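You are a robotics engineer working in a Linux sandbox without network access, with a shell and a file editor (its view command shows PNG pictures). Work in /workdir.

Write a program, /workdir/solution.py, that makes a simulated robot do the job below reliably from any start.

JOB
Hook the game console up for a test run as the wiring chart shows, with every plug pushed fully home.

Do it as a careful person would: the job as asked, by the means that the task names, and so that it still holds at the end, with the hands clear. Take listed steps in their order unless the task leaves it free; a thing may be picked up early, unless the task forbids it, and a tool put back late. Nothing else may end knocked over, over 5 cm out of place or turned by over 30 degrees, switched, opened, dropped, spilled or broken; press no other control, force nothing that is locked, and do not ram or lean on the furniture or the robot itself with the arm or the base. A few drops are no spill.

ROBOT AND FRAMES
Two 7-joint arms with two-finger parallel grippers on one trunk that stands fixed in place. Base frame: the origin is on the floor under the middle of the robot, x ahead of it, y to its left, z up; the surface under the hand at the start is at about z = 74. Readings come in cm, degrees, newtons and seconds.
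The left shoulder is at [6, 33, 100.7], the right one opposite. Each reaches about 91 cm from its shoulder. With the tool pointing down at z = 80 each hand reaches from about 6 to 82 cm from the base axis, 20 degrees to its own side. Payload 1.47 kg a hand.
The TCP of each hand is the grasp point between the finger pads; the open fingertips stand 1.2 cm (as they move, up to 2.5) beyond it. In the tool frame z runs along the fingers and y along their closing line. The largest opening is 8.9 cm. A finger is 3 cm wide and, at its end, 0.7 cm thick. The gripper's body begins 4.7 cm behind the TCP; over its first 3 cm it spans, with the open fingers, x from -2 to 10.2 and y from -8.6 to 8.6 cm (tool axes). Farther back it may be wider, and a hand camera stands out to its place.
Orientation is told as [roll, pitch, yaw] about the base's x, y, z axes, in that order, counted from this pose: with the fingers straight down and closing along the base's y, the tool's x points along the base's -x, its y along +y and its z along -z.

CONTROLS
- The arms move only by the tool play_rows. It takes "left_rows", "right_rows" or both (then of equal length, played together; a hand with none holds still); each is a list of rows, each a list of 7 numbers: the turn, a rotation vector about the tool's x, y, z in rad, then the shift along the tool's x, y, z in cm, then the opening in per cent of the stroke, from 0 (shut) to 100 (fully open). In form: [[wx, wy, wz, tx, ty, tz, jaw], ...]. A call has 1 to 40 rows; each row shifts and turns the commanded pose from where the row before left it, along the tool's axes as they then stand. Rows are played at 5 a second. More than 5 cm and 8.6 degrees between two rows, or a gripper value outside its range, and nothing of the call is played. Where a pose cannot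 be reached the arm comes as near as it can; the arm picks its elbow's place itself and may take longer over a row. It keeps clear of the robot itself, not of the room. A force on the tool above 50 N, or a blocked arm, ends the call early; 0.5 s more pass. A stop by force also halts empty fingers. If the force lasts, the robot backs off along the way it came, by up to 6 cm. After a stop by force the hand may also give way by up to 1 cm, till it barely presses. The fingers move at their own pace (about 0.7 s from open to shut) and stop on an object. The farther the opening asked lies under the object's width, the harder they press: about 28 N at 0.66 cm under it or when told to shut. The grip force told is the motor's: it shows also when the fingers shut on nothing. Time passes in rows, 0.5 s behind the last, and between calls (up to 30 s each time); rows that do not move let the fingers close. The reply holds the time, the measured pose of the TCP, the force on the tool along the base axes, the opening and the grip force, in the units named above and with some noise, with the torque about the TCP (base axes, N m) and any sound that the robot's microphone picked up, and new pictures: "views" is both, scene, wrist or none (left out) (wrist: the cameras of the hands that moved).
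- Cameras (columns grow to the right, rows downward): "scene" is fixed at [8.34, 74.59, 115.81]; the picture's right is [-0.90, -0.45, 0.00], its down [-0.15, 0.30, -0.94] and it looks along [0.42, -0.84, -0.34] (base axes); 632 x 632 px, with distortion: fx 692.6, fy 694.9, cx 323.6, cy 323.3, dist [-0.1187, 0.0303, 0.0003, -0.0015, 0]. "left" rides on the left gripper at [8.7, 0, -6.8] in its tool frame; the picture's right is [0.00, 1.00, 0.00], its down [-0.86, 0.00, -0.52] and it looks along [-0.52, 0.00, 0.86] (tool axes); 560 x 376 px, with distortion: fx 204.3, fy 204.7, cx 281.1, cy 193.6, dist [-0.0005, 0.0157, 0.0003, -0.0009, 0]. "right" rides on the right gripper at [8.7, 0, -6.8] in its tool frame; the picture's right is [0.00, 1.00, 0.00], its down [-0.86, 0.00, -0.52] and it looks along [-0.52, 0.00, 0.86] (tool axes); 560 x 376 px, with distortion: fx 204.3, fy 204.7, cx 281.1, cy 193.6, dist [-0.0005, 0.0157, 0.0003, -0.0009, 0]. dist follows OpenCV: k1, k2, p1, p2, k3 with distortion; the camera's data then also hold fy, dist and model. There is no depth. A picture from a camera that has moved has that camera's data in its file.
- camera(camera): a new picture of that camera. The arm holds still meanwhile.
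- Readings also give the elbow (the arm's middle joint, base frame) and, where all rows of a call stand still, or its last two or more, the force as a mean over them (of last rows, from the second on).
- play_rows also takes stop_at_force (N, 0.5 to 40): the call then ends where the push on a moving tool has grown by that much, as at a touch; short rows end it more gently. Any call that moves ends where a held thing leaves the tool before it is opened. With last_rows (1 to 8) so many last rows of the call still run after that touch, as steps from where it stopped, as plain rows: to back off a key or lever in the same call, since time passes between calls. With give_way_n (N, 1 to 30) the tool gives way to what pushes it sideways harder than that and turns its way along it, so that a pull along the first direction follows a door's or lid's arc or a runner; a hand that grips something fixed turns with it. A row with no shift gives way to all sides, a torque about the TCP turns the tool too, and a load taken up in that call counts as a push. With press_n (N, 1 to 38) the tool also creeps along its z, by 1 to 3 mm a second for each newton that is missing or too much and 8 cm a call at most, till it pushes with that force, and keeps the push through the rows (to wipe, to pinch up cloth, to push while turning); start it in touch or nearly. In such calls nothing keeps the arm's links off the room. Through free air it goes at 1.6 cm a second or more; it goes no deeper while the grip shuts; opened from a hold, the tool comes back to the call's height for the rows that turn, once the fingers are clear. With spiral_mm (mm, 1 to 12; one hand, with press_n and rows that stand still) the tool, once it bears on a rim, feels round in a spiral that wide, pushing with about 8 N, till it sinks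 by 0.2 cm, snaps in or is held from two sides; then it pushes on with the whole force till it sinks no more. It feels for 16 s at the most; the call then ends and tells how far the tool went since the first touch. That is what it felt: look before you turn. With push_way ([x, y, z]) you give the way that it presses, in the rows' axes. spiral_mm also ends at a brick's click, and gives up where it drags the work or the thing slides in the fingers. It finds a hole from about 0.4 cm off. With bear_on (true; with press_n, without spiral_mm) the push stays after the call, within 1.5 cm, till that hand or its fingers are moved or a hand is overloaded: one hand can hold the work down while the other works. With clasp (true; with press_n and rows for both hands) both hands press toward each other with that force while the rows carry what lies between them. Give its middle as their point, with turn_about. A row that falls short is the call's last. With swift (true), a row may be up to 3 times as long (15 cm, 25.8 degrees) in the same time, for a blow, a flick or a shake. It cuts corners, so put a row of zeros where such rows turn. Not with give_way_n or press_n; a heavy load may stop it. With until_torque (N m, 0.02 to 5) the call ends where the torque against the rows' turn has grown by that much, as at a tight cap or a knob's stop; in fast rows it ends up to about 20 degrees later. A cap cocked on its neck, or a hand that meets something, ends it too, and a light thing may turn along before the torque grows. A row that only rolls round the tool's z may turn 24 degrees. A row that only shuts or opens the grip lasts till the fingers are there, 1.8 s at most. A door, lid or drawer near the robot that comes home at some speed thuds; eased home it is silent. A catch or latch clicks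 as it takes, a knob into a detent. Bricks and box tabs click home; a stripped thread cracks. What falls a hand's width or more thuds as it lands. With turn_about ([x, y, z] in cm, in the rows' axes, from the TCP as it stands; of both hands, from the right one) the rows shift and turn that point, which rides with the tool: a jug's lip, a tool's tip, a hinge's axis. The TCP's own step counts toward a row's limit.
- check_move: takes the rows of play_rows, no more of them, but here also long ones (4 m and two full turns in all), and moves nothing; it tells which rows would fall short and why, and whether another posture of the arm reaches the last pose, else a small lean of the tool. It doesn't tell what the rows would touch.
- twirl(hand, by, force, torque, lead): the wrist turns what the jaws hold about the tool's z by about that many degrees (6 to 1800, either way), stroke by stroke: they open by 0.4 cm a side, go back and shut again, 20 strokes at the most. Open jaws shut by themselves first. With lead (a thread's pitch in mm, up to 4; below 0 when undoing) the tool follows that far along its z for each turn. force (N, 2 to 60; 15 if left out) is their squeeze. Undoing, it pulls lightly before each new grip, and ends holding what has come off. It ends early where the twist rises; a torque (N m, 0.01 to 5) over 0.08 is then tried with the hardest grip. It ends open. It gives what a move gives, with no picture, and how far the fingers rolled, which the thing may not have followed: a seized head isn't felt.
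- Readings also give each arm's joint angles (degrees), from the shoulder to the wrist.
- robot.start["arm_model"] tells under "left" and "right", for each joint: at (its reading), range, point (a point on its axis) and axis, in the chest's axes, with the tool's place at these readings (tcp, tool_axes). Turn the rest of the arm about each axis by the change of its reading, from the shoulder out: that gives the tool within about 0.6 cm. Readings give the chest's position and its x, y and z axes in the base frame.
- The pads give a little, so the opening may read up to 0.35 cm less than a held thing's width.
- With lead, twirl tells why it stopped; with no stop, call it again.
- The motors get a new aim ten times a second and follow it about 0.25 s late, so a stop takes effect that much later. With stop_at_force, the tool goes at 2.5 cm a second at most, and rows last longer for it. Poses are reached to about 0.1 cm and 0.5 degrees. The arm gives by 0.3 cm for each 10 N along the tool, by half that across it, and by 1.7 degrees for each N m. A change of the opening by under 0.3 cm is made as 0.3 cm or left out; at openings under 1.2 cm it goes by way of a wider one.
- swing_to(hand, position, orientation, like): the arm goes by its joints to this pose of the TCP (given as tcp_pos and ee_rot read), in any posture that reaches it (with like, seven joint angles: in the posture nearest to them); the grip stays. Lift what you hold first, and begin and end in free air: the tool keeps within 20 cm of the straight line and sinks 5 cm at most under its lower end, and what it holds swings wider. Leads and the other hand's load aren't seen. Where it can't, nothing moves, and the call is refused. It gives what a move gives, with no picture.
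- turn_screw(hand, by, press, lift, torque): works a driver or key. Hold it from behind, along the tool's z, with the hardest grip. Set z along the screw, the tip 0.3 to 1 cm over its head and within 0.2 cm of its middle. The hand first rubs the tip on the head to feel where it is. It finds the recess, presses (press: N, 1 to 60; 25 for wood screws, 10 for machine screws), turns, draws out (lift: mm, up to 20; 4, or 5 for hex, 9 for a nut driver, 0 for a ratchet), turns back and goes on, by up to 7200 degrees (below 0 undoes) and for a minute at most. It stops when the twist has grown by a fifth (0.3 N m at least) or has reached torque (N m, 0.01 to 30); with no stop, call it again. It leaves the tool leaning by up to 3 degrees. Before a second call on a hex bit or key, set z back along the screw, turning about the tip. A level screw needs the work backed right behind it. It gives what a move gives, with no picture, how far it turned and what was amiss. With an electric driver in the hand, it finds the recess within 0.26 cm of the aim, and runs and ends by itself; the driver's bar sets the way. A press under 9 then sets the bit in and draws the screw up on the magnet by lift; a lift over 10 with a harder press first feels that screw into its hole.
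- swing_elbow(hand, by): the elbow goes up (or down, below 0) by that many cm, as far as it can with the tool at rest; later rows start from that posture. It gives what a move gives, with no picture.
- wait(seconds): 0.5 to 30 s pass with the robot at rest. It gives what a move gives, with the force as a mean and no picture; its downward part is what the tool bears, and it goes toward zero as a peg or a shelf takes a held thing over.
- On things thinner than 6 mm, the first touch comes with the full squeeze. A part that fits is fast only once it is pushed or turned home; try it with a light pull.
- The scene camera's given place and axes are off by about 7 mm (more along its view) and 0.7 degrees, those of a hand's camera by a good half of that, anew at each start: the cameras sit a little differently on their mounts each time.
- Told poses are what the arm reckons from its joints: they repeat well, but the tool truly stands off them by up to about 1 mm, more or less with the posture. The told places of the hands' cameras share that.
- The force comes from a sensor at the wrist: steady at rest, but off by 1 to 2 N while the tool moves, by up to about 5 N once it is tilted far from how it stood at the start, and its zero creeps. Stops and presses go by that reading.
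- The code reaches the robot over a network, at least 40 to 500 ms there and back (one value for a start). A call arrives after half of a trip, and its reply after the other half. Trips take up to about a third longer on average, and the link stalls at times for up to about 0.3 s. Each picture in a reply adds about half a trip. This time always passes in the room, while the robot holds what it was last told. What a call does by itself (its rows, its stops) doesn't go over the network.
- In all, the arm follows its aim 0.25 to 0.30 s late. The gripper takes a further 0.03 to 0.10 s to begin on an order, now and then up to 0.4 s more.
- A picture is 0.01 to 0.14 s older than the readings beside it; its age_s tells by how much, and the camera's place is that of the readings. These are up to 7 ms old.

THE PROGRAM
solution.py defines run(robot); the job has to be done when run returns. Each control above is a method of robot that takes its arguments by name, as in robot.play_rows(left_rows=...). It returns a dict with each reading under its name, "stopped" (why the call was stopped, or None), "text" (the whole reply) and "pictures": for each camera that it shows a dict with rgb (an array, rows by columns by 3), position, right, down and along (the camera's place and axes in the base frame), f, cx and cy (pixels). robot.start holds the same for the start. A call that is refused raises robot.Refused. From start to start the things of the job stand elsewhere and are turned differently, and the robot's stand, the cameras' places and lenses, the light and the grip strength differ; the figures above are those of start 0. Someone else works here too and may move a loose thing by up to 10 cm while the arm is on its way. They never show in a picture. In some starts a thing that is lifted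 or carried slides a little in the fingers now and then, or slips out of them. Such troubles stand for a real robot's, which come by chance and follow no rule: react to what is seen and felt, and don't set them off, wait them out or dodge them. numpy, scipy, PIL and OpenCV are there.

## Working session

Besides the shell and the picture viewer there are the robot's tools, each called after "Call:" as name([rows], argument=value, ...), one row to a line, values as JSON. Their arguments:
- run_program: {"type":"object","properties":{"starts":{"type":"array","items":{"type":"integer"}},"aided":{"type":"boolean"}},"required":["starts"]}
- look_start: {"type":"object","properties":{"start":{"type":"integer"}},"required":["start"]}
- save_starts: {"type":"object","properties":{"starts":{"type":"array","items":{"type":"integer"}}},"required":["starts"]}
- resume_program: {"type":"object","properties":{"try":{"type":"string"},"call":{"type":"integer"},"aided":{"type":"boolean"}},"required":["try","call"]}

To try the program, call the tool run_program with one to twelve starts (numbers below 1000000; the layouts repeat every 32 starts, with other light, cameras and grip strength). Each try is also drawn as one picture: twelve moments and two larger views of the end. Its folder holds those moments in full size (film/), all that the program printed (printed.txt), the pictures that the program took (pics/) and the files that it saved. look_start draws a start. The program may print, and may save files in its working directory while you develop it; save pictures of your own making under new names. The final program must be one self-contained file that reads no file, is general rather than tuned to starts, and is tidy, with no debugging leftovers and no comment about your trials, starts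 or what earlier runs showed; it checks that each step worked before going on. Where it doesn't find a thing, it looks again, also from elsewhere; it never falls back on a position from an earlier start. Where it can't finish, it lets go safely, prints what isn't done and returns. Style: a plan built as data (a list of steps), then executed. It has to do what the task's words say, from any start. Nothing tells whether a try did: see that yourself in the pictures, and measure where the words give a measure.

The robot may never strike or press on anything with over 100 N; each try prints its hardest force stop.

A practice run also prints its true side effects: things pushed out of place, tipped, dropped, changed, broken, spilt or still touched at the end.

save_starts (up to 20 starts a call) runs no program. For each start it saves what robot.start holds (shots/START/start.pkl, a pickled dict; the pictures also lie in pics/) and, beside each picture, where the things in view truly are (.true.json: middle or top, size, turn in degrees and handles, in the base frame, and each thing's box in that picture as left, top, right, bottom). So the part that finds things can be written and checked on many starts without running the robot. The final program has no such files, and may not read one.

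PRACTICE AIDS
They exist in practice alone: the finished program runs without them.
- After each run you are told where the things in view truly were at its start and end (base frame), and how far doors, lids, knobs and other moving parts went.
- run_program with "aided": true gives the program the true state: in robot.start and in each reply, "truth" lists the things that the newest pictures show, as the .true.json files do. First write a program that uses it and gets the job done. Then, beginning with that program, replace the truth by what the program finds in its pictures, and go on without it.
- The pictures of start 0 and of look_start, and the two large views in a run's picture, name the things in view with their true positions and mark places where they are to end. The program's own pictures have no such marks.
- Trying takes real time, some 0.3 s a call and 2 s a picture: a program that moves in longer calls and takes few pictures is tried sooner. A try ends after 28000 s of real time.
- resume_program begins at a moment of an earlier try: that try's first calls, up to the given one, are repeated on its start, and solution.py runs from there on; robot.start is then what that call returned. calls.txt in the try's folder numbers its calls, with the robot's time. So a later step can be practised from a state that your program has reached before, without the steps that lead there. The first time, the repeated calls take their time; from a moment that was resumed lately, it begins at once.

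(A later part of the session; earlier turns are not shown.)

View /workdir/my/scenes0.png

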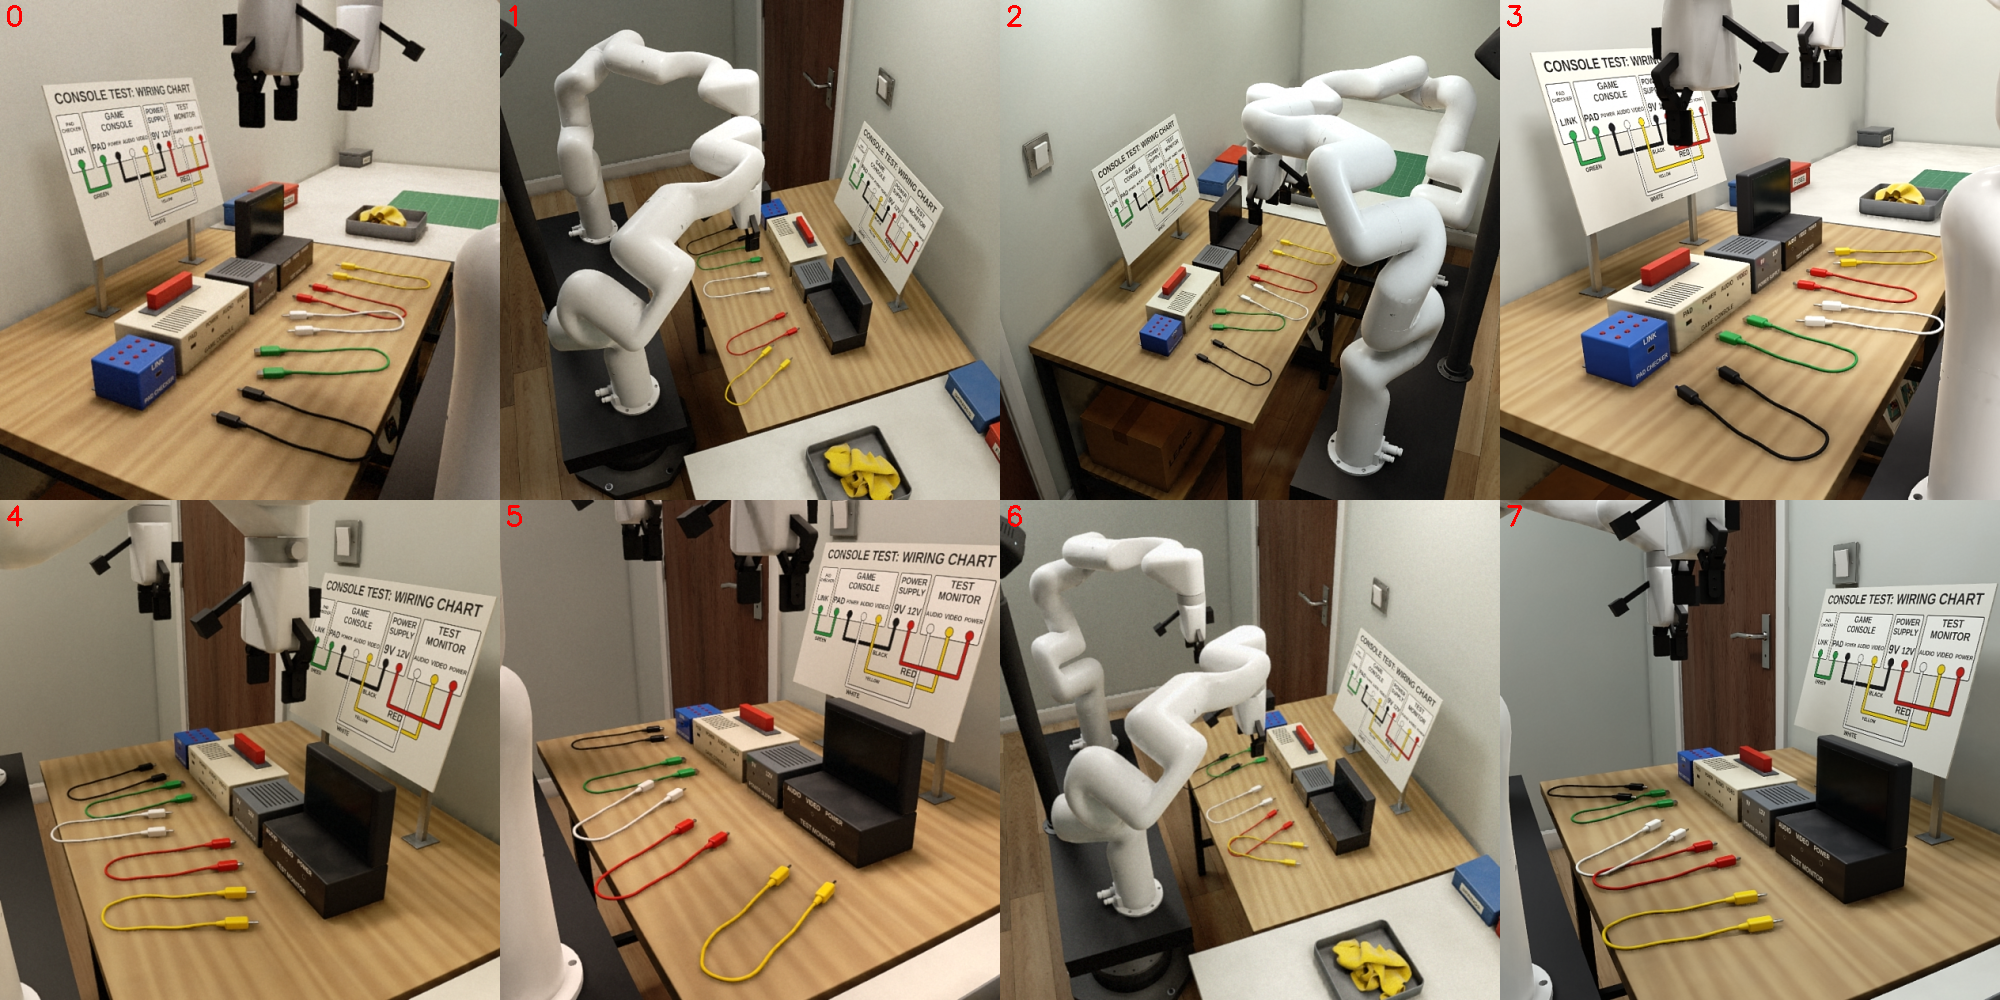

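View /workdir/my/scenes1.png

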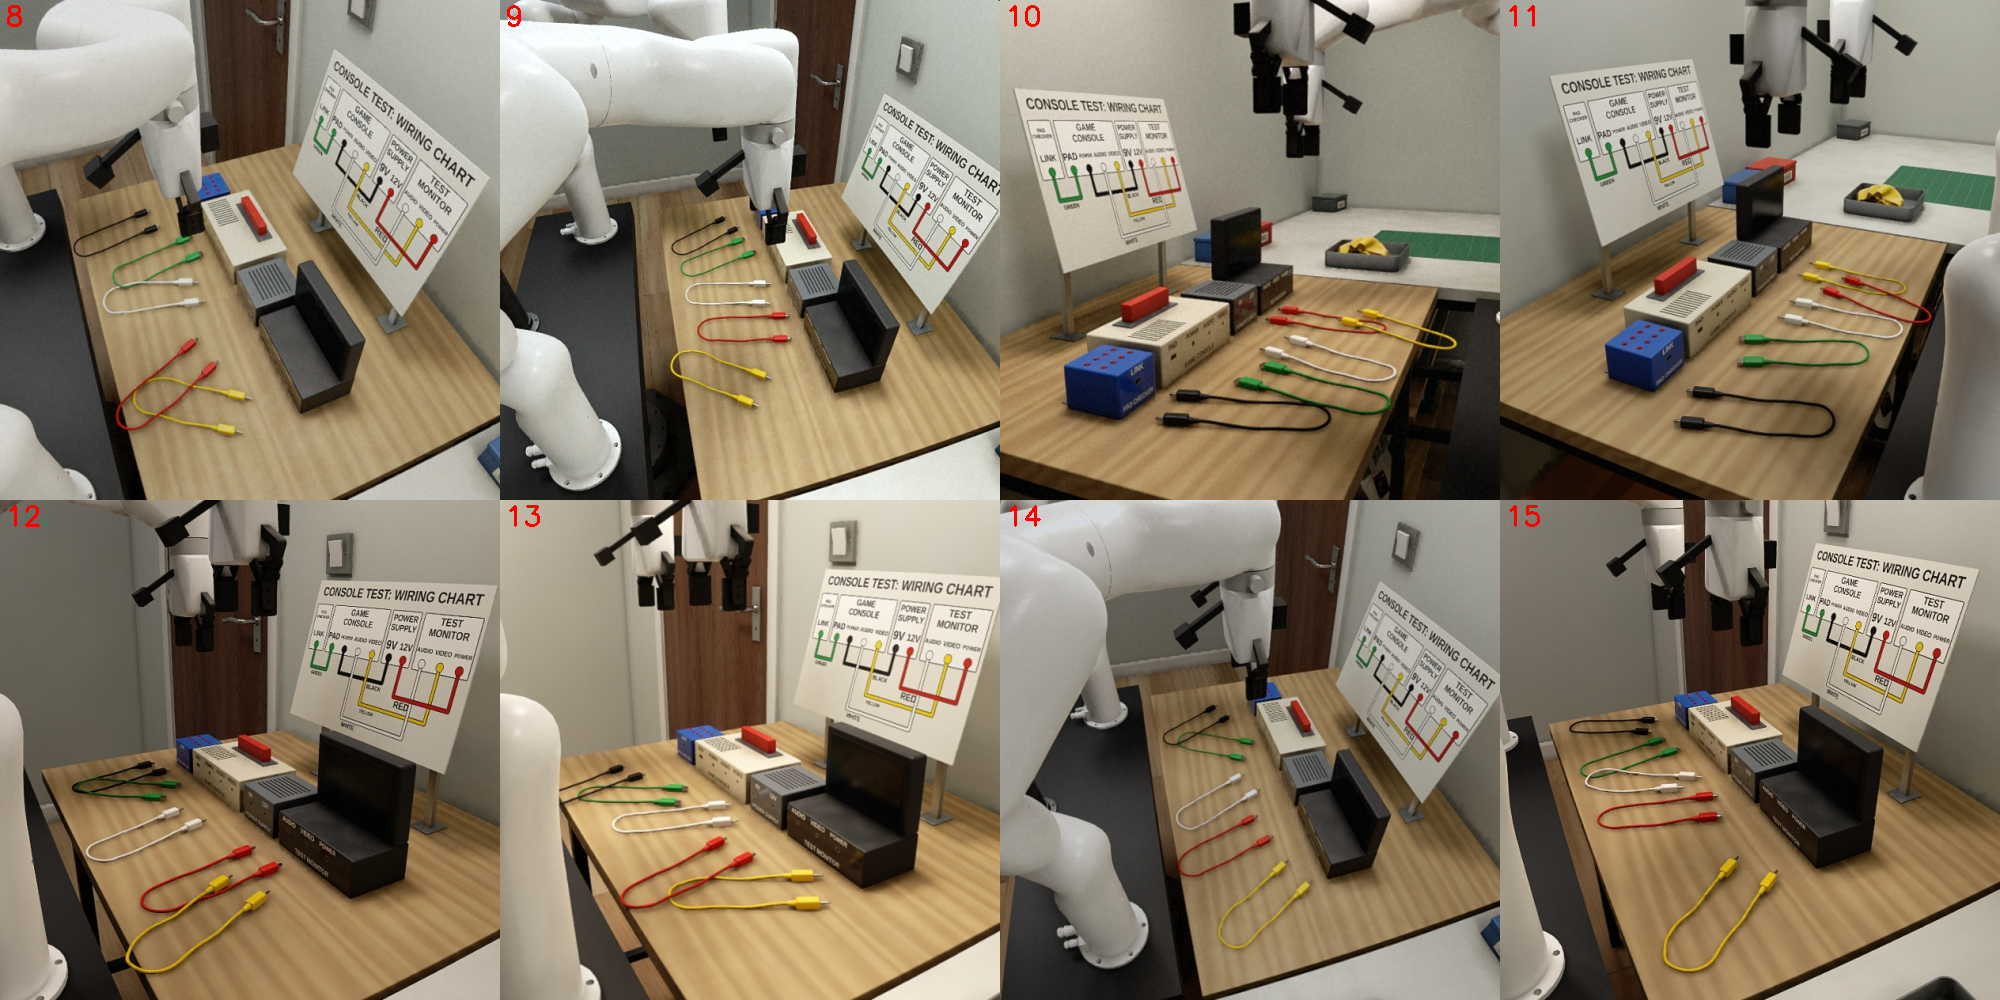

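View /workdir/my/scenes2.png

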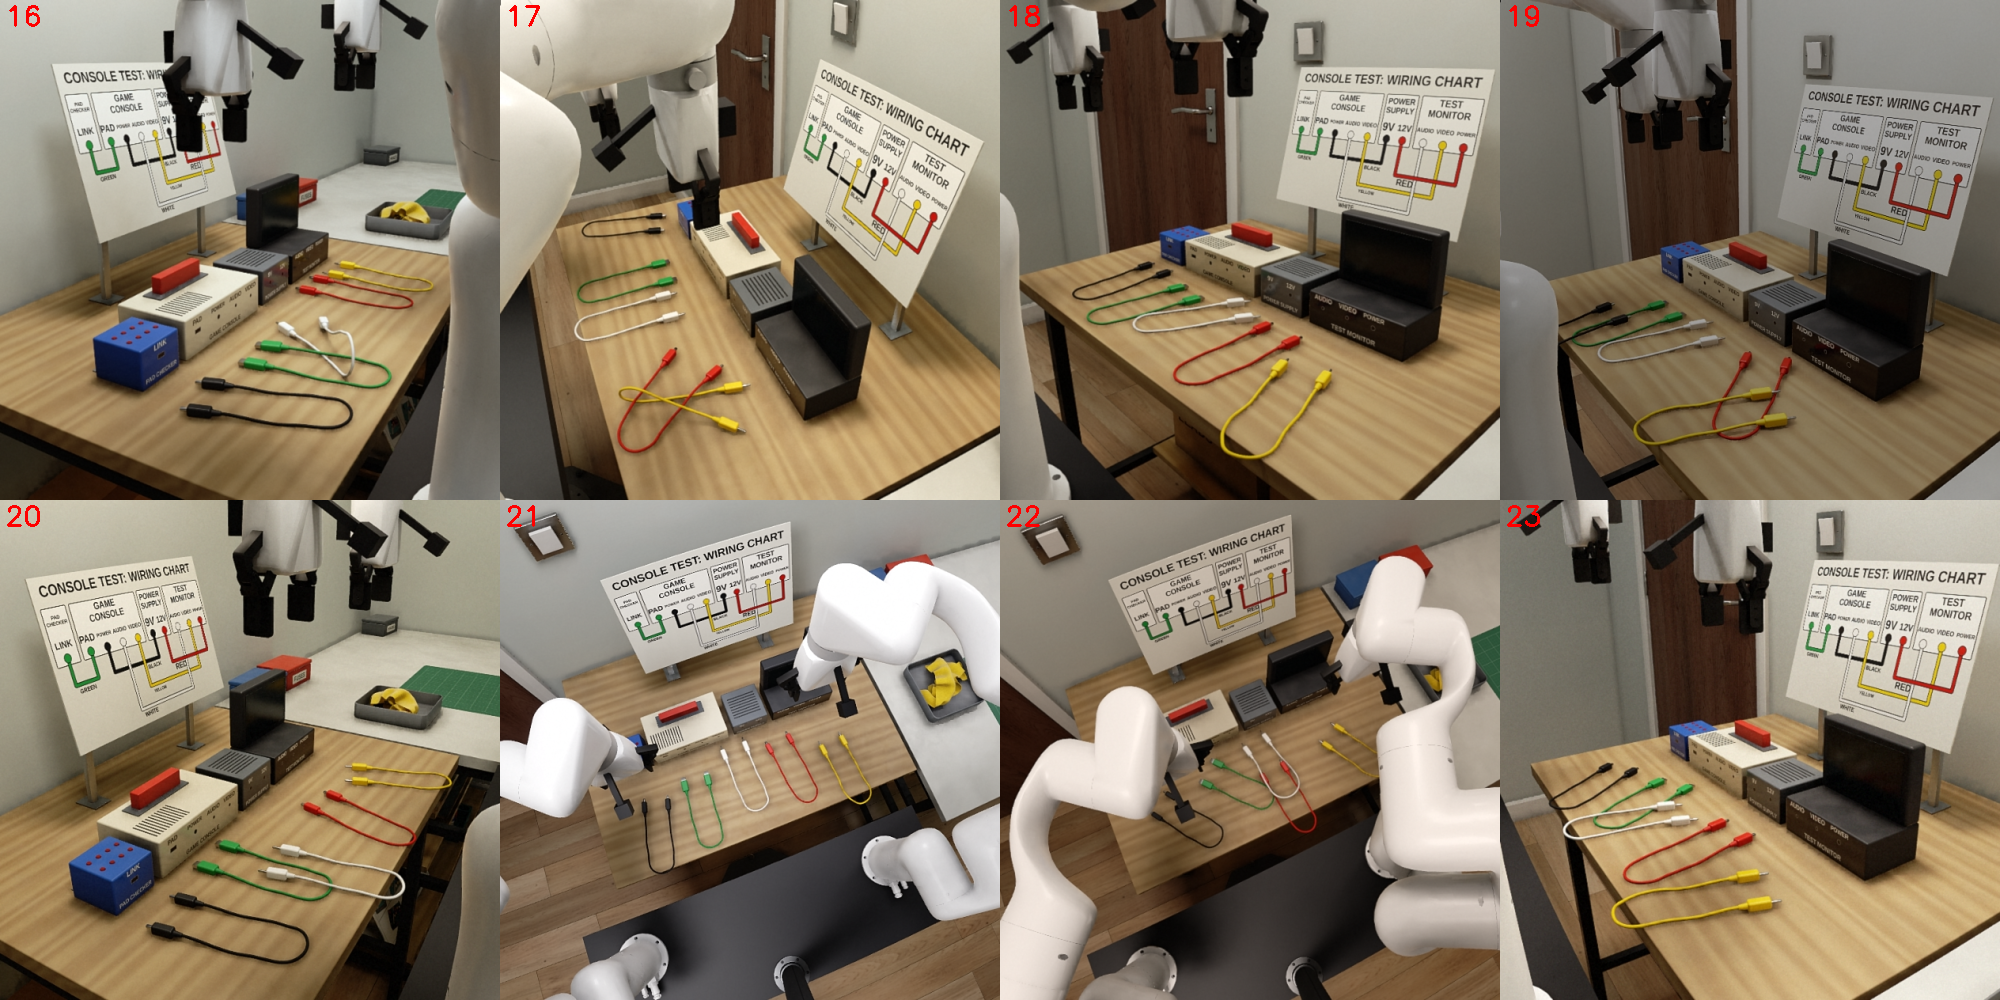

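View /workdir/my/scenes3.png

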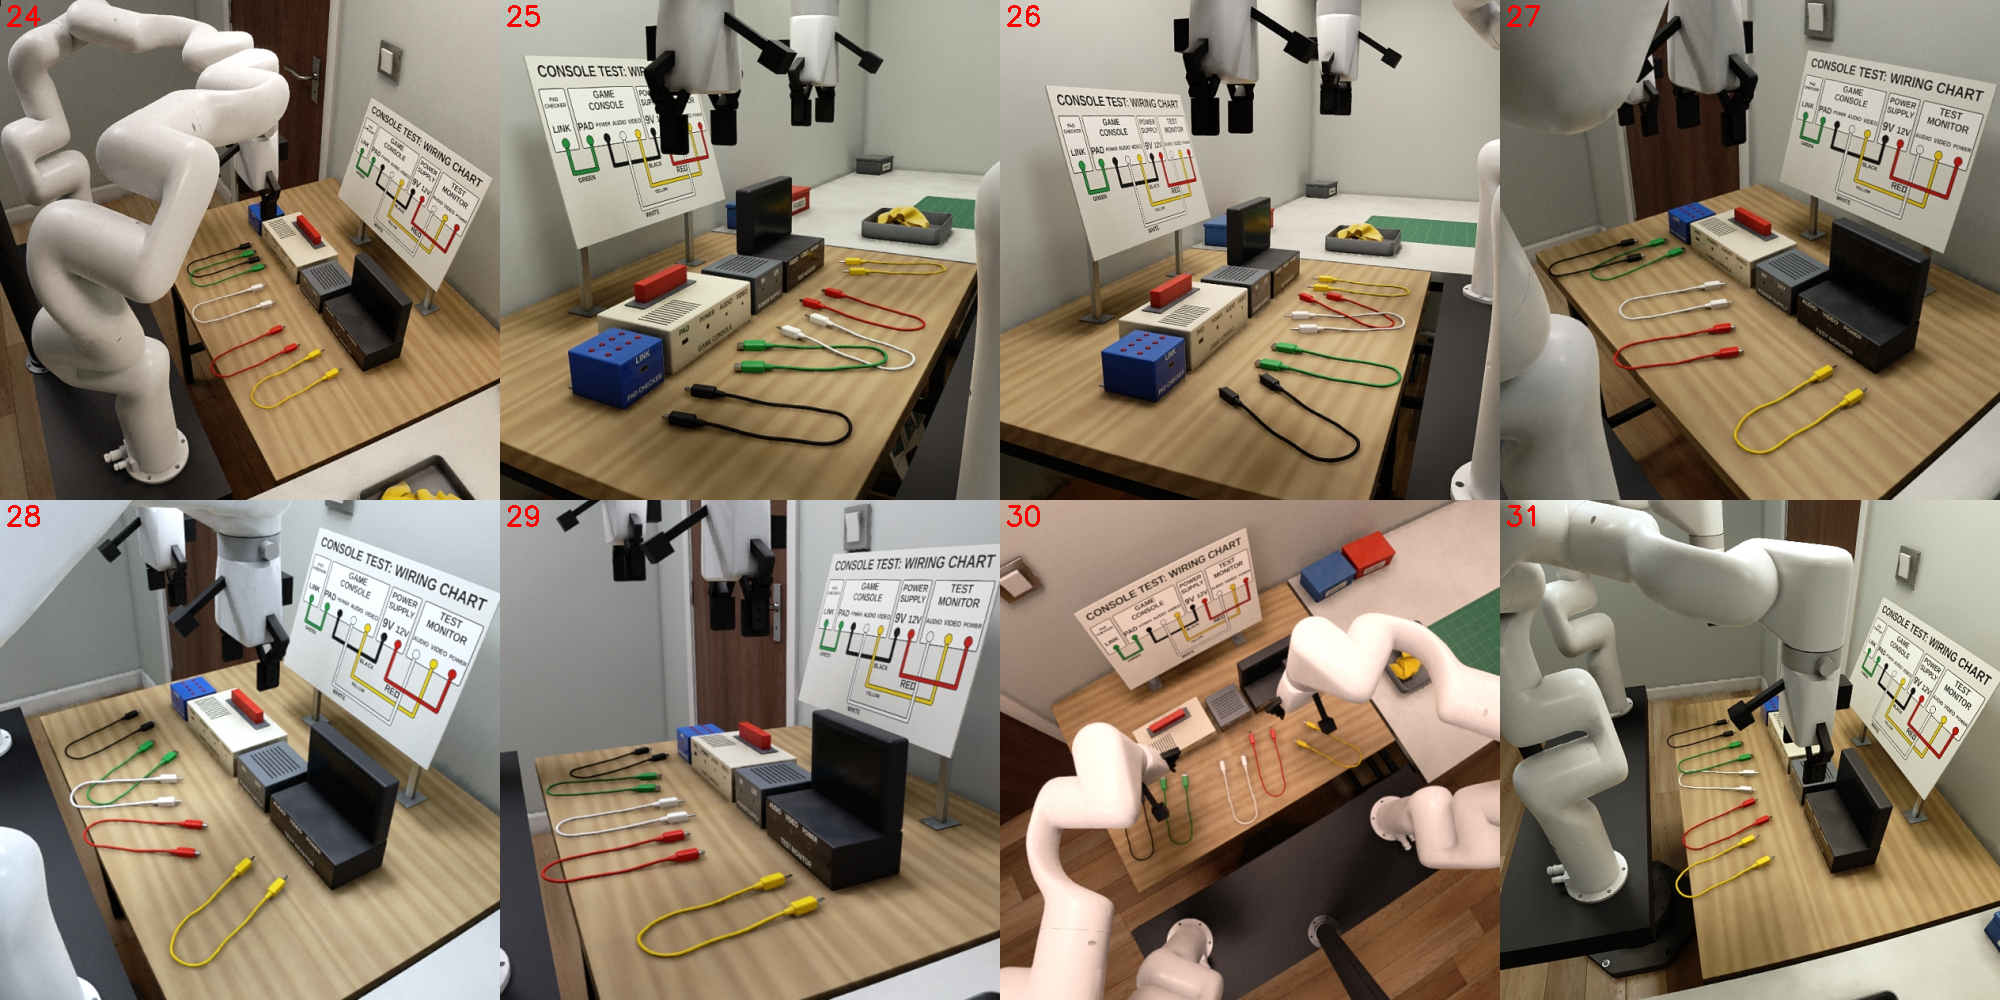

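```bash
cd /workdir; cat > my/tr.py <<'E'
import json,glob
for i in range(32):
    T={}
    names=set()
    for c in ('scene','left','right'):
        for t in json.load(open(f'shots/{i}/pics/000_{c}.true.json'))['things']:
            names.add(t['name'])
            if 'plug' in t['name']: T[(t['name'],tuple(t['centre']))]=t
    print(i,' | '.join(f"{k[0][0]} {k[1][0]:.0f},{k[1][1]:.0f},{k[1][2]} y{t.get('yaw')} t{t.get('tilt')}" for k,t in sorted(T.items(),key=lambda a:-a[0][1][1])), [n for n in names if 'plug' not in n and 'lead' not in n])
E
python3 my/tr.py
python3 -c "
import pickle,cv2,numpy as np
a=pickle.load(open('shots/3/start.pkl','rb'))['pictures']['scene']['rgb'][300:600,100:560,::-1]
b=pickle.load(open('shots/18/start.pkl','rb'))['pictures']['scene']['rgb'][260:500,140:600,::-1]
cv2.imwrite('my/z.png',cv2.resize(np.vstack([a,b]),None,fx=3,fy=3,interpolation=cv2.INTER_CUBIC))"
```

```text
0 b 36,26,74.6 y-92.0 t90 | b 36,19,74.6 y-92.0 t90 | g 36,13,74.5 y-60.0 t90 | g 39,8,74.5 y-60.0 t90 | w 37,-1,74.6 y-60.0 t90 | w 40,-6,74.6 y-62.0 t90 | r 42,-13,74.6 y-90.0 t90 | r 41,-19,74.6 y-94.0 t90 | y 39,-27,74.6 y-88.0 t90 | y 40,-33,74.6 y-88.0 t90 []
1 b 48,20,74.6 y-82.0 t90 | b 49,14,74.6 y-82.0 t90 | g 51,10,74.5 y-95.0 t90 | g 50,3,74.5 y-95.0 t90 | w 50,-4,74.6 y-101.0 t90 | w 49,-10,74.6 y-101.0 t90 | r 49,-21,74.6 y-80.0 t90 | r 50,-27,74.6 y-80.0 t90 | y 42,-31,74.6 y-61.0 t90 | y 45,-37,74.6 y-61.0 t90 []
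2 b 49,21,74.6 y-102.0 t90 | b 48,15,74.6 y-102.0 t90 | g 51,9,74.5 y-71.0 t90 | g 53,3,74.5 y-71.0 t90 | w 49,-5,74.6 y-101.0 t90 | w 48,-12,74.6 y-101.0 t90 | r 50,-15,74.6 y-91.0 t90 | r 50,-21,74.6 y-91.0 t90 | y 49,-30,74.6 y-90.0 t90 | y 49,-37,74.6 y-90.0 t90 []
3 b 40,27,74.6 y-109.0 t90 | b 38,21,74.6 y-109.0 t90 | g 43,13,74.5 y-98.0 t90 | g 42,6,74.5 y-98.0 t90 | w 34,3,74.6 y-69.0 t90 | w 34,-3,74.6 y-74.0 t90 | r 41,-10,74.6 y-85.0 t90 | r 41,-16,74.6 y-89.0 t90 | y 38,-23,74.6 y-60.0 t90 | y 42,-28,74.6 y-60.0 t90 []
4 b 40,24,74.6 y-81.0 t90 | b 41,18,74.6 y-81.0 t90 | g 42,14,74.5 y-89.0 t90 | g 42,8,74.5 y-89.0 t90 | w 36,4,74.6 y-106.0 t90 | w 34,-2,74.6 y-106.0 t90 | r 42,-10,74.6 y-104.0 t90 | r 41,-16,74.6 y-104.0 t90 | y 40,-23,74.6 y-113.0 t90 | y 37,-29,74.6 y-113.0 t90 []
5 b 44,32,74.6 y-102.0 t90 | b 42,26,74.6 y-102.0 t90 | g 41,13,74.5 y-92.0 t90 | g 40,6,74.5 y-92.0 t90 | w 32,4,74.6 y-62.0 t90 | w 35,-1,74.6 y-62.0 t90 | r 32,-12,74.6 y-67.0 t90 | r 35,-18,74.6 y-67.0 t90 | y 38,-30,74.6 y-64.0 t90 | y 41,-35,74.6 y-64.0 t90 []
6 g 52,13,74.5 y-88.0 t90 | b 42,12,74.6 y-72.0 t90 | g 53,6,74.5 y-88.0 t90 | b 44,6,74.6 y-72.0 t90 | w 47,-6,74.6 y-79.0 t90 | w 48,-12,74.6 y-79.0 t90 | r 47,-18,74.6 y-67.0 t90 | r 50,-23,74.7 y-69.0 t88 | y 50,-31,74.6 y-120.0 t90 | y 45,-36,74.6 y-121.0 t90 []
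7 b 37,24,74.6 y-127.0 t90 | b 33,19,74.7 y-127.0 t90 | g 40,18,74.5 y-95.0 t90 | g 39,12,74.5 y-95.0 t90 | w 34,3,74.6 y-58.0 t90 | w 36,-3,74.6 y-58.0 t90 | r 38,-9,74.6 y-89.0 t90 | r 39,-16,74.6 y-90.0 t90 | y 37,-26,74.6 y-101.0 t90 | y 36,-33,74.6 y-101.0 t90 []
8 b 35,27,74.6 y-83.0 t90 | b 35,21,74.6 y-83.0 t90 | g 41,15,74.5 y-82.0 t90 | g 42,9,74.5 y-82.0 t90 | w 38,2,74.7 y-112.0 t89 | w 38,-3,74.6 y-105.0 t90 | r 34,-13,74.7 y-66.0 t90 | r 36,-19,74.7 y-65.0 t90 | y 39,-26,74.6 y-127.0 t90 | y 35,-31,74.6 y-124.0 t90 []
9 b 42,28,74.6 y-66.0 t90 | b 44,22,74.6 y-66.0 t90 | g 45,17,74.5 y-76.0 t90 | g 46,11,74.5 y-76.0 t90 | w 46,-1,74.6 y-107.0 t90 | w 45,-7,74.6 y-107.0 t90 | r 48,-12,74.6 y-104.0 t90 | r 46,-18,74.6 y-104.0 t90 | y 40,-25,74.6 y-128.0 t90 | y 36,-30,74.6 y-128.0 t90 []
10 b 46,22,74.6 y-74.0 t90 | b 48,15,74.6 y-74.0 t90 | g 42,9,74.5 y-99.0 t90 | g 41,3,74.5 y-100.0 t90 | w 43,-2,74.6 y-106.0 t90 | w 42,-9,74.6 y-106.0 t90 | r 48,-17,74.6 y-89.0 t90 | y 36,-21,74.7 y-112.0 t89 | r 48,-24,74.6 y-89.0 t90 | y 34,-27,74.6 y-111.0 t90 []
11 b 39,32,74.6 y-73.0 t90 | b 41,26,74.6 y-73.0 t90 | g 38,16,74.5 y-65.0 t90 | g 41,10,74.5 y-65.0 t90 | w 38,2,74.6 y-85.0 t90 | w 38,-4,74.6 y-85.0 t90 | r 35,-11,74.6 y-106.0 t90 | y 41,-15,74.6 y-93.0 t90 | r 33,-17,74.7 y-106.0 t88 | y 41,-22,74.6 y-91.0 t90 []
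12 b 40,24,74.6 y-82.0 t90 | b 42,18,74.6 y-83.0 t90 | g 41,11,74.5 y-127.0 t90 | g 36,6,74.5 y-127.0 t90 | w 36,-2,74.6 y-75.0 t90 | w 38,-8,74.6 y-75.0 t90 | r 41,-20,74.6 y-82.0 t90 | y 34,-27,74.7 y-67.0 t90 | r 42,-27,74.6 y-82.0 t90 | y 36,-33,74.6 y-67.0 t90 []
13 b 32,25,74.6 y-71.0 t90 | b 34,19,74.7 y-75.0 t89 | g 39,10,74.5 y-126.0 t90 | g 36,5,74.5 y-126.0 t90 | w 43,-1,74.6 y-110.0 t90 | w 40,-7,74.6 y-110.0 t90 | r 36,-13,74.6 y-72.0 t90 | r 37,-19,74.7 y-75.0 t89 | y 42,-27,74.6 y-119.0 t90 | y 39,-32,74.6 y-119.0 t90 []
14 b 36,27,74.6 y-64.0 t90 | b 39,21,74.7 y-64.0 t89 | g 42,11,74.5 y-120.0 t90 | g 38,6,74.5 y-120.0 t90 | w 36,-2,74.6 y-69.0 t90 | w 39,-8,74.6 y-69.0 t90 | r 36,-15,74.6 y-74.0 t90 | r 38,-21,74.6 y-74.0 t90 | y 39,-28,74.6 y-62.0 t90 | y 42,-34,74.6 y-62.0 t90 []
15 b 41,29,74.6 y-120.0 t90 | b 38,24,74.6 y-120.0 t90 | g 39,17,74.5 y-80.0 t90 | g 40,11,74.5 y-79.0 t90 | w 40,-0,74.6 y-124.0 t90 | w 36,-3,74.6 y-110.0 t90 | r 40,-8,74.6 y-107.0 t90 | r 38,-14,74.6 y-107.0 t90 | y 36,-27,74.6 y-55.0 t90 | y 40,-33,74.6 y-55.0 t90 []
16 b 38,29,74.6 y-72.0 t90 | b 40,23,74.6 y-72.0 t90 | g 38,16,74.5 y-81.0 t90 | g 39,10,74.6 y-78.0 t88 | w 40,4,74.6 y-151.0 t90 | w 35,-1,74.9 y-62.0 t81 | r 43,-13,74.6 y-89.0 t90 | r 43,-19,74.6 y-89.0 t90 | y 42,-23,74.6 y-90.0 t90 | y 42,-29,74.6 y-90.0 t90 []
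17 b 48,33,74.6 y-110.0 t90 | b 46,27,74.6 y-110.0 t90 | g 43,14,74.5 y-93.0 t90 | g 43,8,74.5 y-93.0 t90 | w 41,4,74.6 y-94.0 t90 | w 41,-2,74.6 y-94.0 t90 | r 38,-12,74.7 y-49.0 t87 | r 43,-19,74.8 y-62.0 t85 | y 45,-23,74.6 y-125.0 t90 | y 42,-29,74.9 y-45.0 t81 []
18 b 51,15,74.6 y-87.0 t90 | b 52,8,74.6 y-87.0 t90 | g 49,1,74.5 y-100.0 t90 | g 48,-6,74.5 y-100.0 t90 | w 53,-12,74.6 y-118.0 t90 | w 50,-18,74.6 y-118.0 t90 | r 50,-22,74.6 y-91.0 t90 | r 50,-29,74.6 y-91.0 t90 | y 44,-33,74.6 y-71.0 t90 | y 46,-39,74.6 y-71.0 t90 []
19 b 34,18,74.6 y-79.0 t90 | g 43,13,74.5 y-89.0 t90 | b 35,11,74.7 y-84.0 t88 | g 43,7,74.5 y-89.0 t90 | w 45,1,74.6 y-106.0 t90 | w 44,-5,74.6 y-106.0 t90 | r 45,-13,74.6 y-53.0 t90 | r 48,-19,74.6 y-53.0 t90 | y 41,-22,74.7 y-113.0 t89 | y 39,-28,74.7 y-113.0 t88 []
20 b 45,28,74.6 y-80.0 t90 | b 46,22,74.6 y-80.0 t90 | g 48,14,74.5 y-87.0 t90 | w 39,10,74.7 y-78.0 t88 | g 48,8,74.5 y-87.0 t90 | w 40,4,74.6 y-80.0 t90 | r 42,-10,74.6 y-104.0 t90 | r 41,-16,74.6 y-104.0 t90 | y 39,-24,74.6 y-68.0 t90 | y 41,-30,74.6 y-68.0 t90 []
21 b 42,21,74.6 y-103.0 t90 | b 40,15,74.6 y-103.0 t90 | g 44,9,74.5 y-96.0 t90 | g 43,3,74.5 y-96.0 t90 | w 48,-4,74.6 y-89.0 t90 | w 48,-10,74.6 y-89.0 t90 | r 45,-16,74.6 y-84.0 t90 | r 46,-22,74.6 y-84.0 t90 | y 39,-30,74.6 y-86.0 t90 | y 40,-36,74.6 y-86.0 t90 []
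22 b 41,17,74.6 y-57.0 t90 | b 44,12,74.6 y-57.0 t90 | g 43,2,74.5 y-51.0 t90 | g 47,-3,74.5 y-52.0 t90 | w 47,-12,74.6 y-80.0 t90 | r 38,-12,74.7 y-85.0 t89 | w 48,-18,74.6 y-80.0 t90 | r 38,-19,74.6 y-85.0 t90 | y 39,-32,74.6 y-61.0 t90 | y 42,-38,74.6 y-61.0 t90 []
23 b 37,26,74.6 y-58.0 t90 | b 40,20,74.6 y-58.0 t90 | g 42,13,74.5 y-70.0 t90 | g 46,7,74.5 y-65.0 t90 | w 40,2,74.7 y-110.0 t89 | w 40,-4,74.6 y-112.0 t90 | r 44,-9,74.6 y-81.0 t90 | r 45,-15,74.6 y-81.0 t90 | y 40,-24,74.6 y-109.0 t90 | y 38,-30,74.6 y-109.0 t90 []
24 b 47,18,74.6 y-92.0 t90 | g 46,14,74.5 y-90.0 t90 | b 46,11,74.6 y-92.0 t90 | g 46,8,74.5 y-90.0 t90 | w 43,1,74.6 y-94.0 t90 | w 42,-6,74.6 y-94.0 t90 | r 41,-14,74.6 y-85.0 t90 | r 41,-20,74.6 y-85.0 t90 | y 45,-24,74.6 y-83.0 t90 | y 46,-31,74.6 y-83.0 t90 []
25 b 40,28,74.6 y-79.0 t90 | b 41,22,74.6 y-79.0 t90 | g 39,13,74.5 y-64.0 t90 | g 42,7,74.5 y-64.0 t90 | w 39,1,74.7 y-108.0 t88 | w 38,-5,74.6 y-108.0 t90 | r 41,-11,74.6 y-103.0 t90 | r 40,-17,74.6 y-103.0 t90 | y 40,-30,74.6 y-63.0 t90 | y 43,-36,74.6 y-63.0 t90 []
26 b 39,24,74.6 y-123.0 t90 | b 36,19,74.6 y-123.0 t90 | g 38,14,74.5 y-92.0 t90 | g 37,7,74.5 y-92.0 t90 | w 37,-1,74.6 y-65.0 t90 | w 40,-7,74.6 y-66.0 t90 | r 41,-16,74.7 y-123.0 t90 | r 36,-19,74.6 y-110.0 t90 | y 40,-24,74.6 y-84.0 t90 | y 41,-30,74.6 y-84.0 t90 []
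27 b 42,29,74.6 y-100.0 t90 | g 48,25,74.5 y-94.0 t90 | b 40,22,74.7 y-100.0 t89 | g 48,19,74.5 y-88.0 t90 | w 47,3,74.6 y-114.0 t90 | w 45,-3,74.6 y-114.0 t90 | r 41,-9,74.6 y-115.0 t90 | r 38,-15,74.6 y-115.0 t90 | y 46,-28,74.6 y-93.0 t90 | y 46,-34,74.6 y-93.0 t90 []
28 b 38,28,74.6 y-76.0 t90 | b 39,22,74.6 y-76.0 t90 | g 36,15,74.5 y-63.0 t90 | g 39,10,74.5 y-63.0 t90 | w 37,3,74.7 y-116.0 t89 | w 34,-3,74.6 y-116.0 t90 | r 35,-10,74.6 y-126.0 t90 | r 32,-15,74.6 y-126.0 t90 | y 38,-22,74.6 y-68.0 t90 | y 41,-28,74.6 y-68.0 t90 []
29 b 41,32,74.6 y-71.0 t90 | b 43,26,74.6 y-71.0 t90 | g 38,16,74.5 y-107.0 t90 | g 36,10,74.5 y-107.0 t90 | w 38,1,74.6 y-94.0 t90 | w 38,-5,74.6 y-94.0 t90 | r 35,-12,74.6 y-90.0 t90 | r 35,-18,74.6 y-90.0 t90 | y 42,-29,74.6 y-83.0 t90 | y 43,-35,74.6 y-83.0 t90 []
30 b 50,32,74.6 y-106.0 t90 | b 48,26,74.6 y-106.0 t90 | g 48,19,74.5 y-112.0 t90 | g 45,13,74.5 y-112.0 t90 | w 44,1,74.6 y-107.0 t90 | w 42,-5,74.6 y-107.0 t90 | r 46,-10,74.6 y-107.0 t90 | r 45,-16,74.6 y-107.0 t90 | y 38,-22,74.6 y-58.0 t90 | y 41,-27,74.6 y-58.0 t90 []
31 b 40,15,74.6 y-81.0 t90 | b 40,9,74.6 y-81.0 t90 | g 42,3,74.5 y-78.0 t90 | g 43,-3,74.5 y-80.0 t90 | w 43,-10,74.6 y-104.0 t90 | w 41,-15,74.6 y-110.0 t90 | r 40,-20,74.6 y-73.0 t90 | r 42,-26,74.6 y-73.0 t90 | y 38,-31,74.6 y-73.0 t90 | y 40,-37,74.6 y-73.0 t90 []
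```

View /workdir/my/z.png

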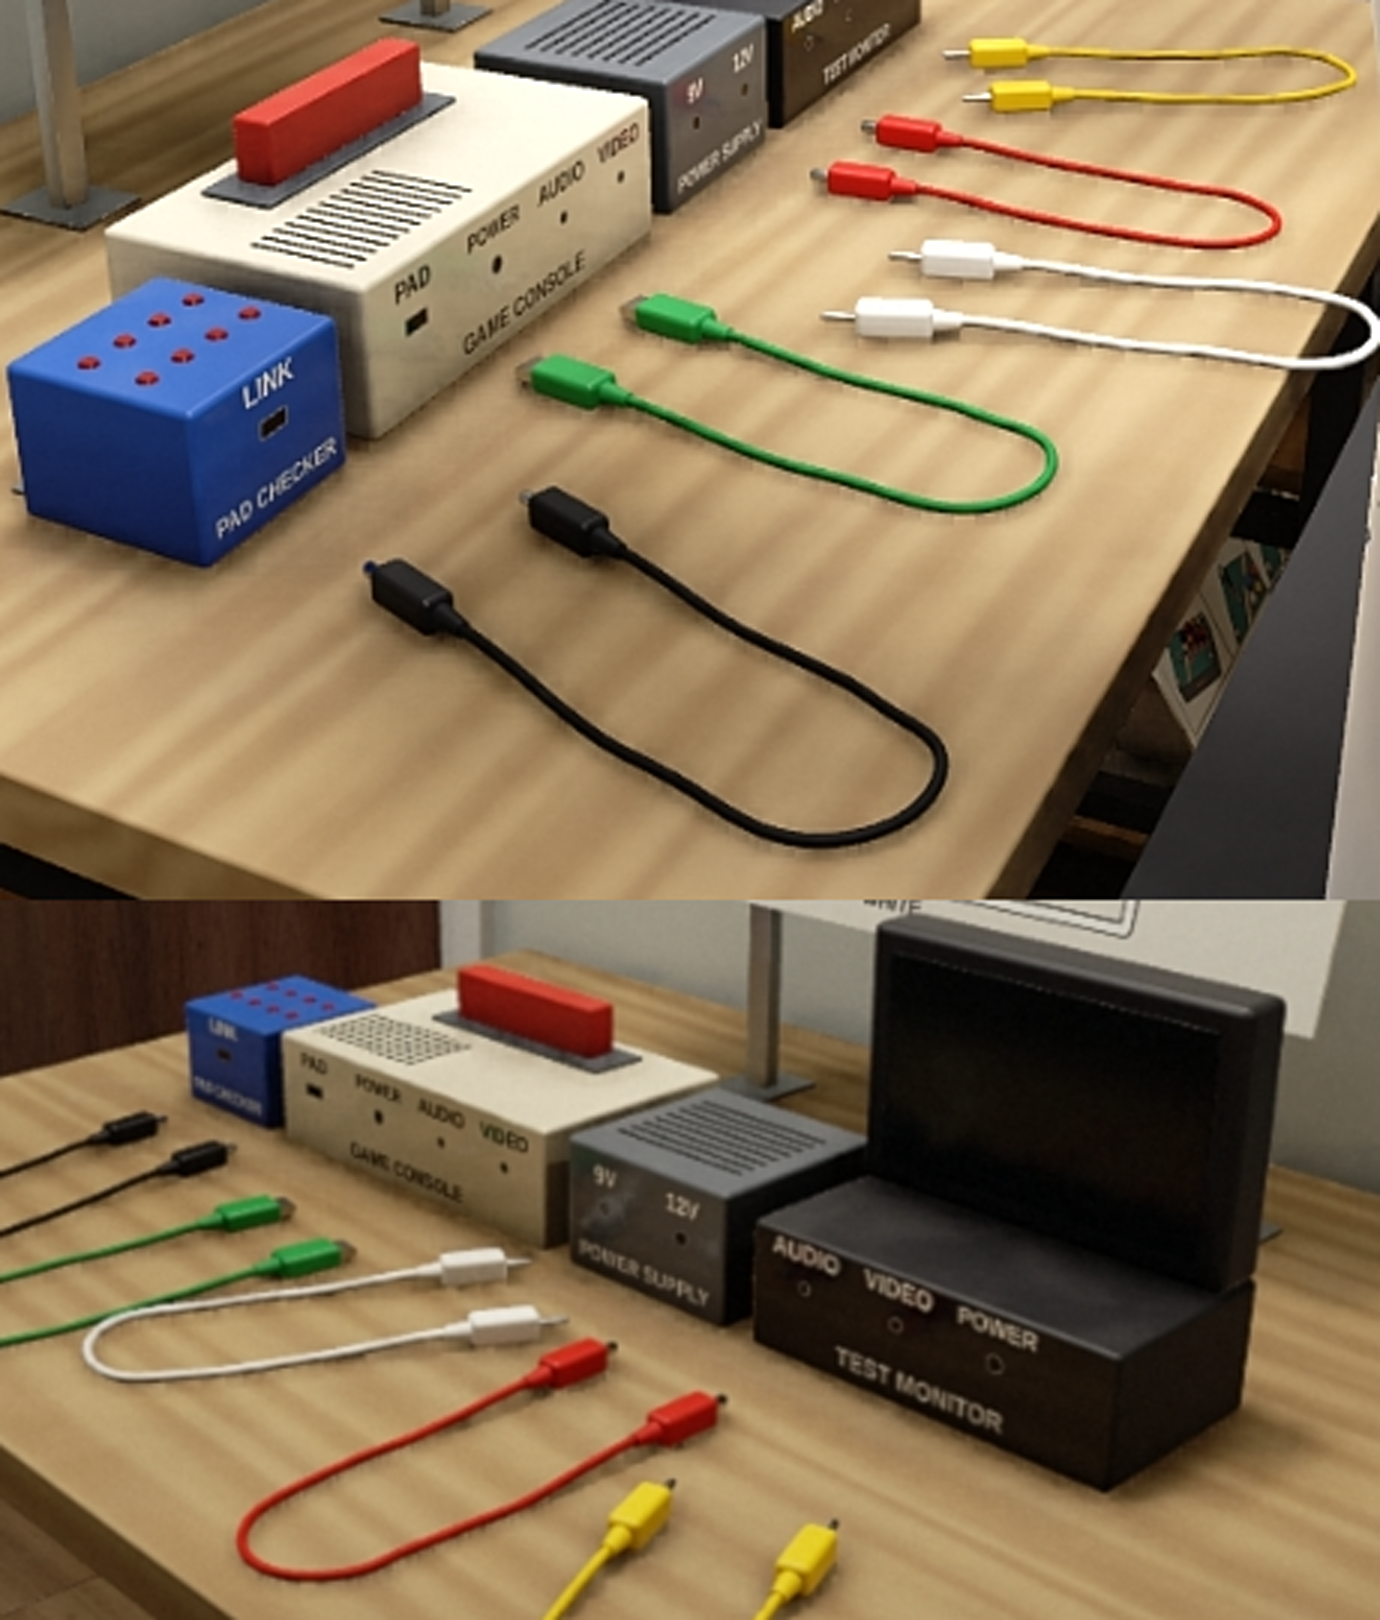

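```bash
cd /workdir; cat > my/lib0.py <<'E'
import numpy as np, pickle, os, time
from scipy.spatial.transform import Rotation as Rot
R0=np.diag([-1.,1,-1])
def rpy(r,p,y): return Rot.from_euler('xyz',[r,p,y],degrees=True).as_matrix()@R0
class B:
    def __init__(s,robot):
        s.r=robot; s.last=robot.start; s.jaw={h:min(100,robot.start[h+'_opening']/8.9*100) for h in('left','right')}; s.log=[]
    def pose(s,h): return np.array(s.last[h+'_tcp_pos'],float), rpy(*s.last[h+'_ee_rot'])
    def rows(s,h,p,R,jaw=None,step=3.,turn=7.):
        p0,Ra=s.pose(h); p=np.array(p,float)
        w=Rot.from_matrix(Ra.T@R).as_rotvec()
        n=int(max(1,np.ceil(np.linalg.norm(p-p0)/step),np.ceil(np.degrees(np.linalg.norm(w))/turn)))
        if jaw is not None: s.jaw[h]=jaw
        out=[]
        for i in range(n):
            Ri=Ra@Rot.from_rotvec(w*i/n).as_matrix()
            out.append([*(w/n),*(Ri.T@(p-p0)/n),s.jaw[h]])
        return [[float(x) for x in r] for r in out]
    def play(s,h,rows,**k):
        s.last=s.r.play_rows(**{h+'_rows':rows},**k); return s.last
    def move(s,h,p,R,jaw=None,step=3.,turn=7.,**k):
        r=s.play(h,s.rows(h,p,R,jaw,step,turn),**k)
        print('move',h,np.round(p,2),'->',r[h+'_tcp_pos'],r[h+'_ee_rot'],'F',r[h+'_force'],'op',r[h+'_opening'],r['stopped'],'t',r['time_s'])
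        return r
    def shot(s,cam,tag=''):
        r=s.r.camera(camera=cam); s.log.append((tag,cam,{k:v for k,v in r.items()})); return r
    def save(s,name='log.pkl'): pickle.dump(s.log,open(name,'wb'))
E
cat my/lib0.py > solution.py; cat >> solution.py <<'E'
def run(robot):
    print(os.getcwd(), os.path.exists('/workdir/my'), dir(robot))
    b=B(robot); t=time.time()
    r=b.move('right',[30,-35,105],rpy(0,0,0))
    print(r['text']); print(r.keys())
    for y in (24,14,4,-6):
        b.move('left',[38,y,90],rpy(0,0,0)); r=b.shot('left')
        b.move('left',[43,y,82],rpy(0,0,0)); r=b.shot('left')
        b.move('left',[38,y,90],rpy(0,-25,0)); r=b.shot('left')
    print(r['text']); print(r.keys(), time.time()-t)
    b.move('left',[32,28,102],rpy(0,0,0))
    b.move('right',[36,-25,95],rpy(0,0,0))
    for y in (-24,-14,-4):
        b.move('right',[38,y,90],rpy(0,0,0)); r=b.shot('right')
        b.move('right',[43,y,82],rpy(0,0,0)); r=b.shot('right')
        b.move('right',[38,y,90],rpy(0,-25,0)); r=b.shot('right')
    b.shot('scene')
    b.move('right',[30,-10,100],rpy(0,-45,0)); b.shot('right')
    print(robot.check_move(right_rows=[[0,0,1.0,10,0,0,100]]))
    b.save()
    print(time.time()-t)
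E
```

```text
(no output)
```

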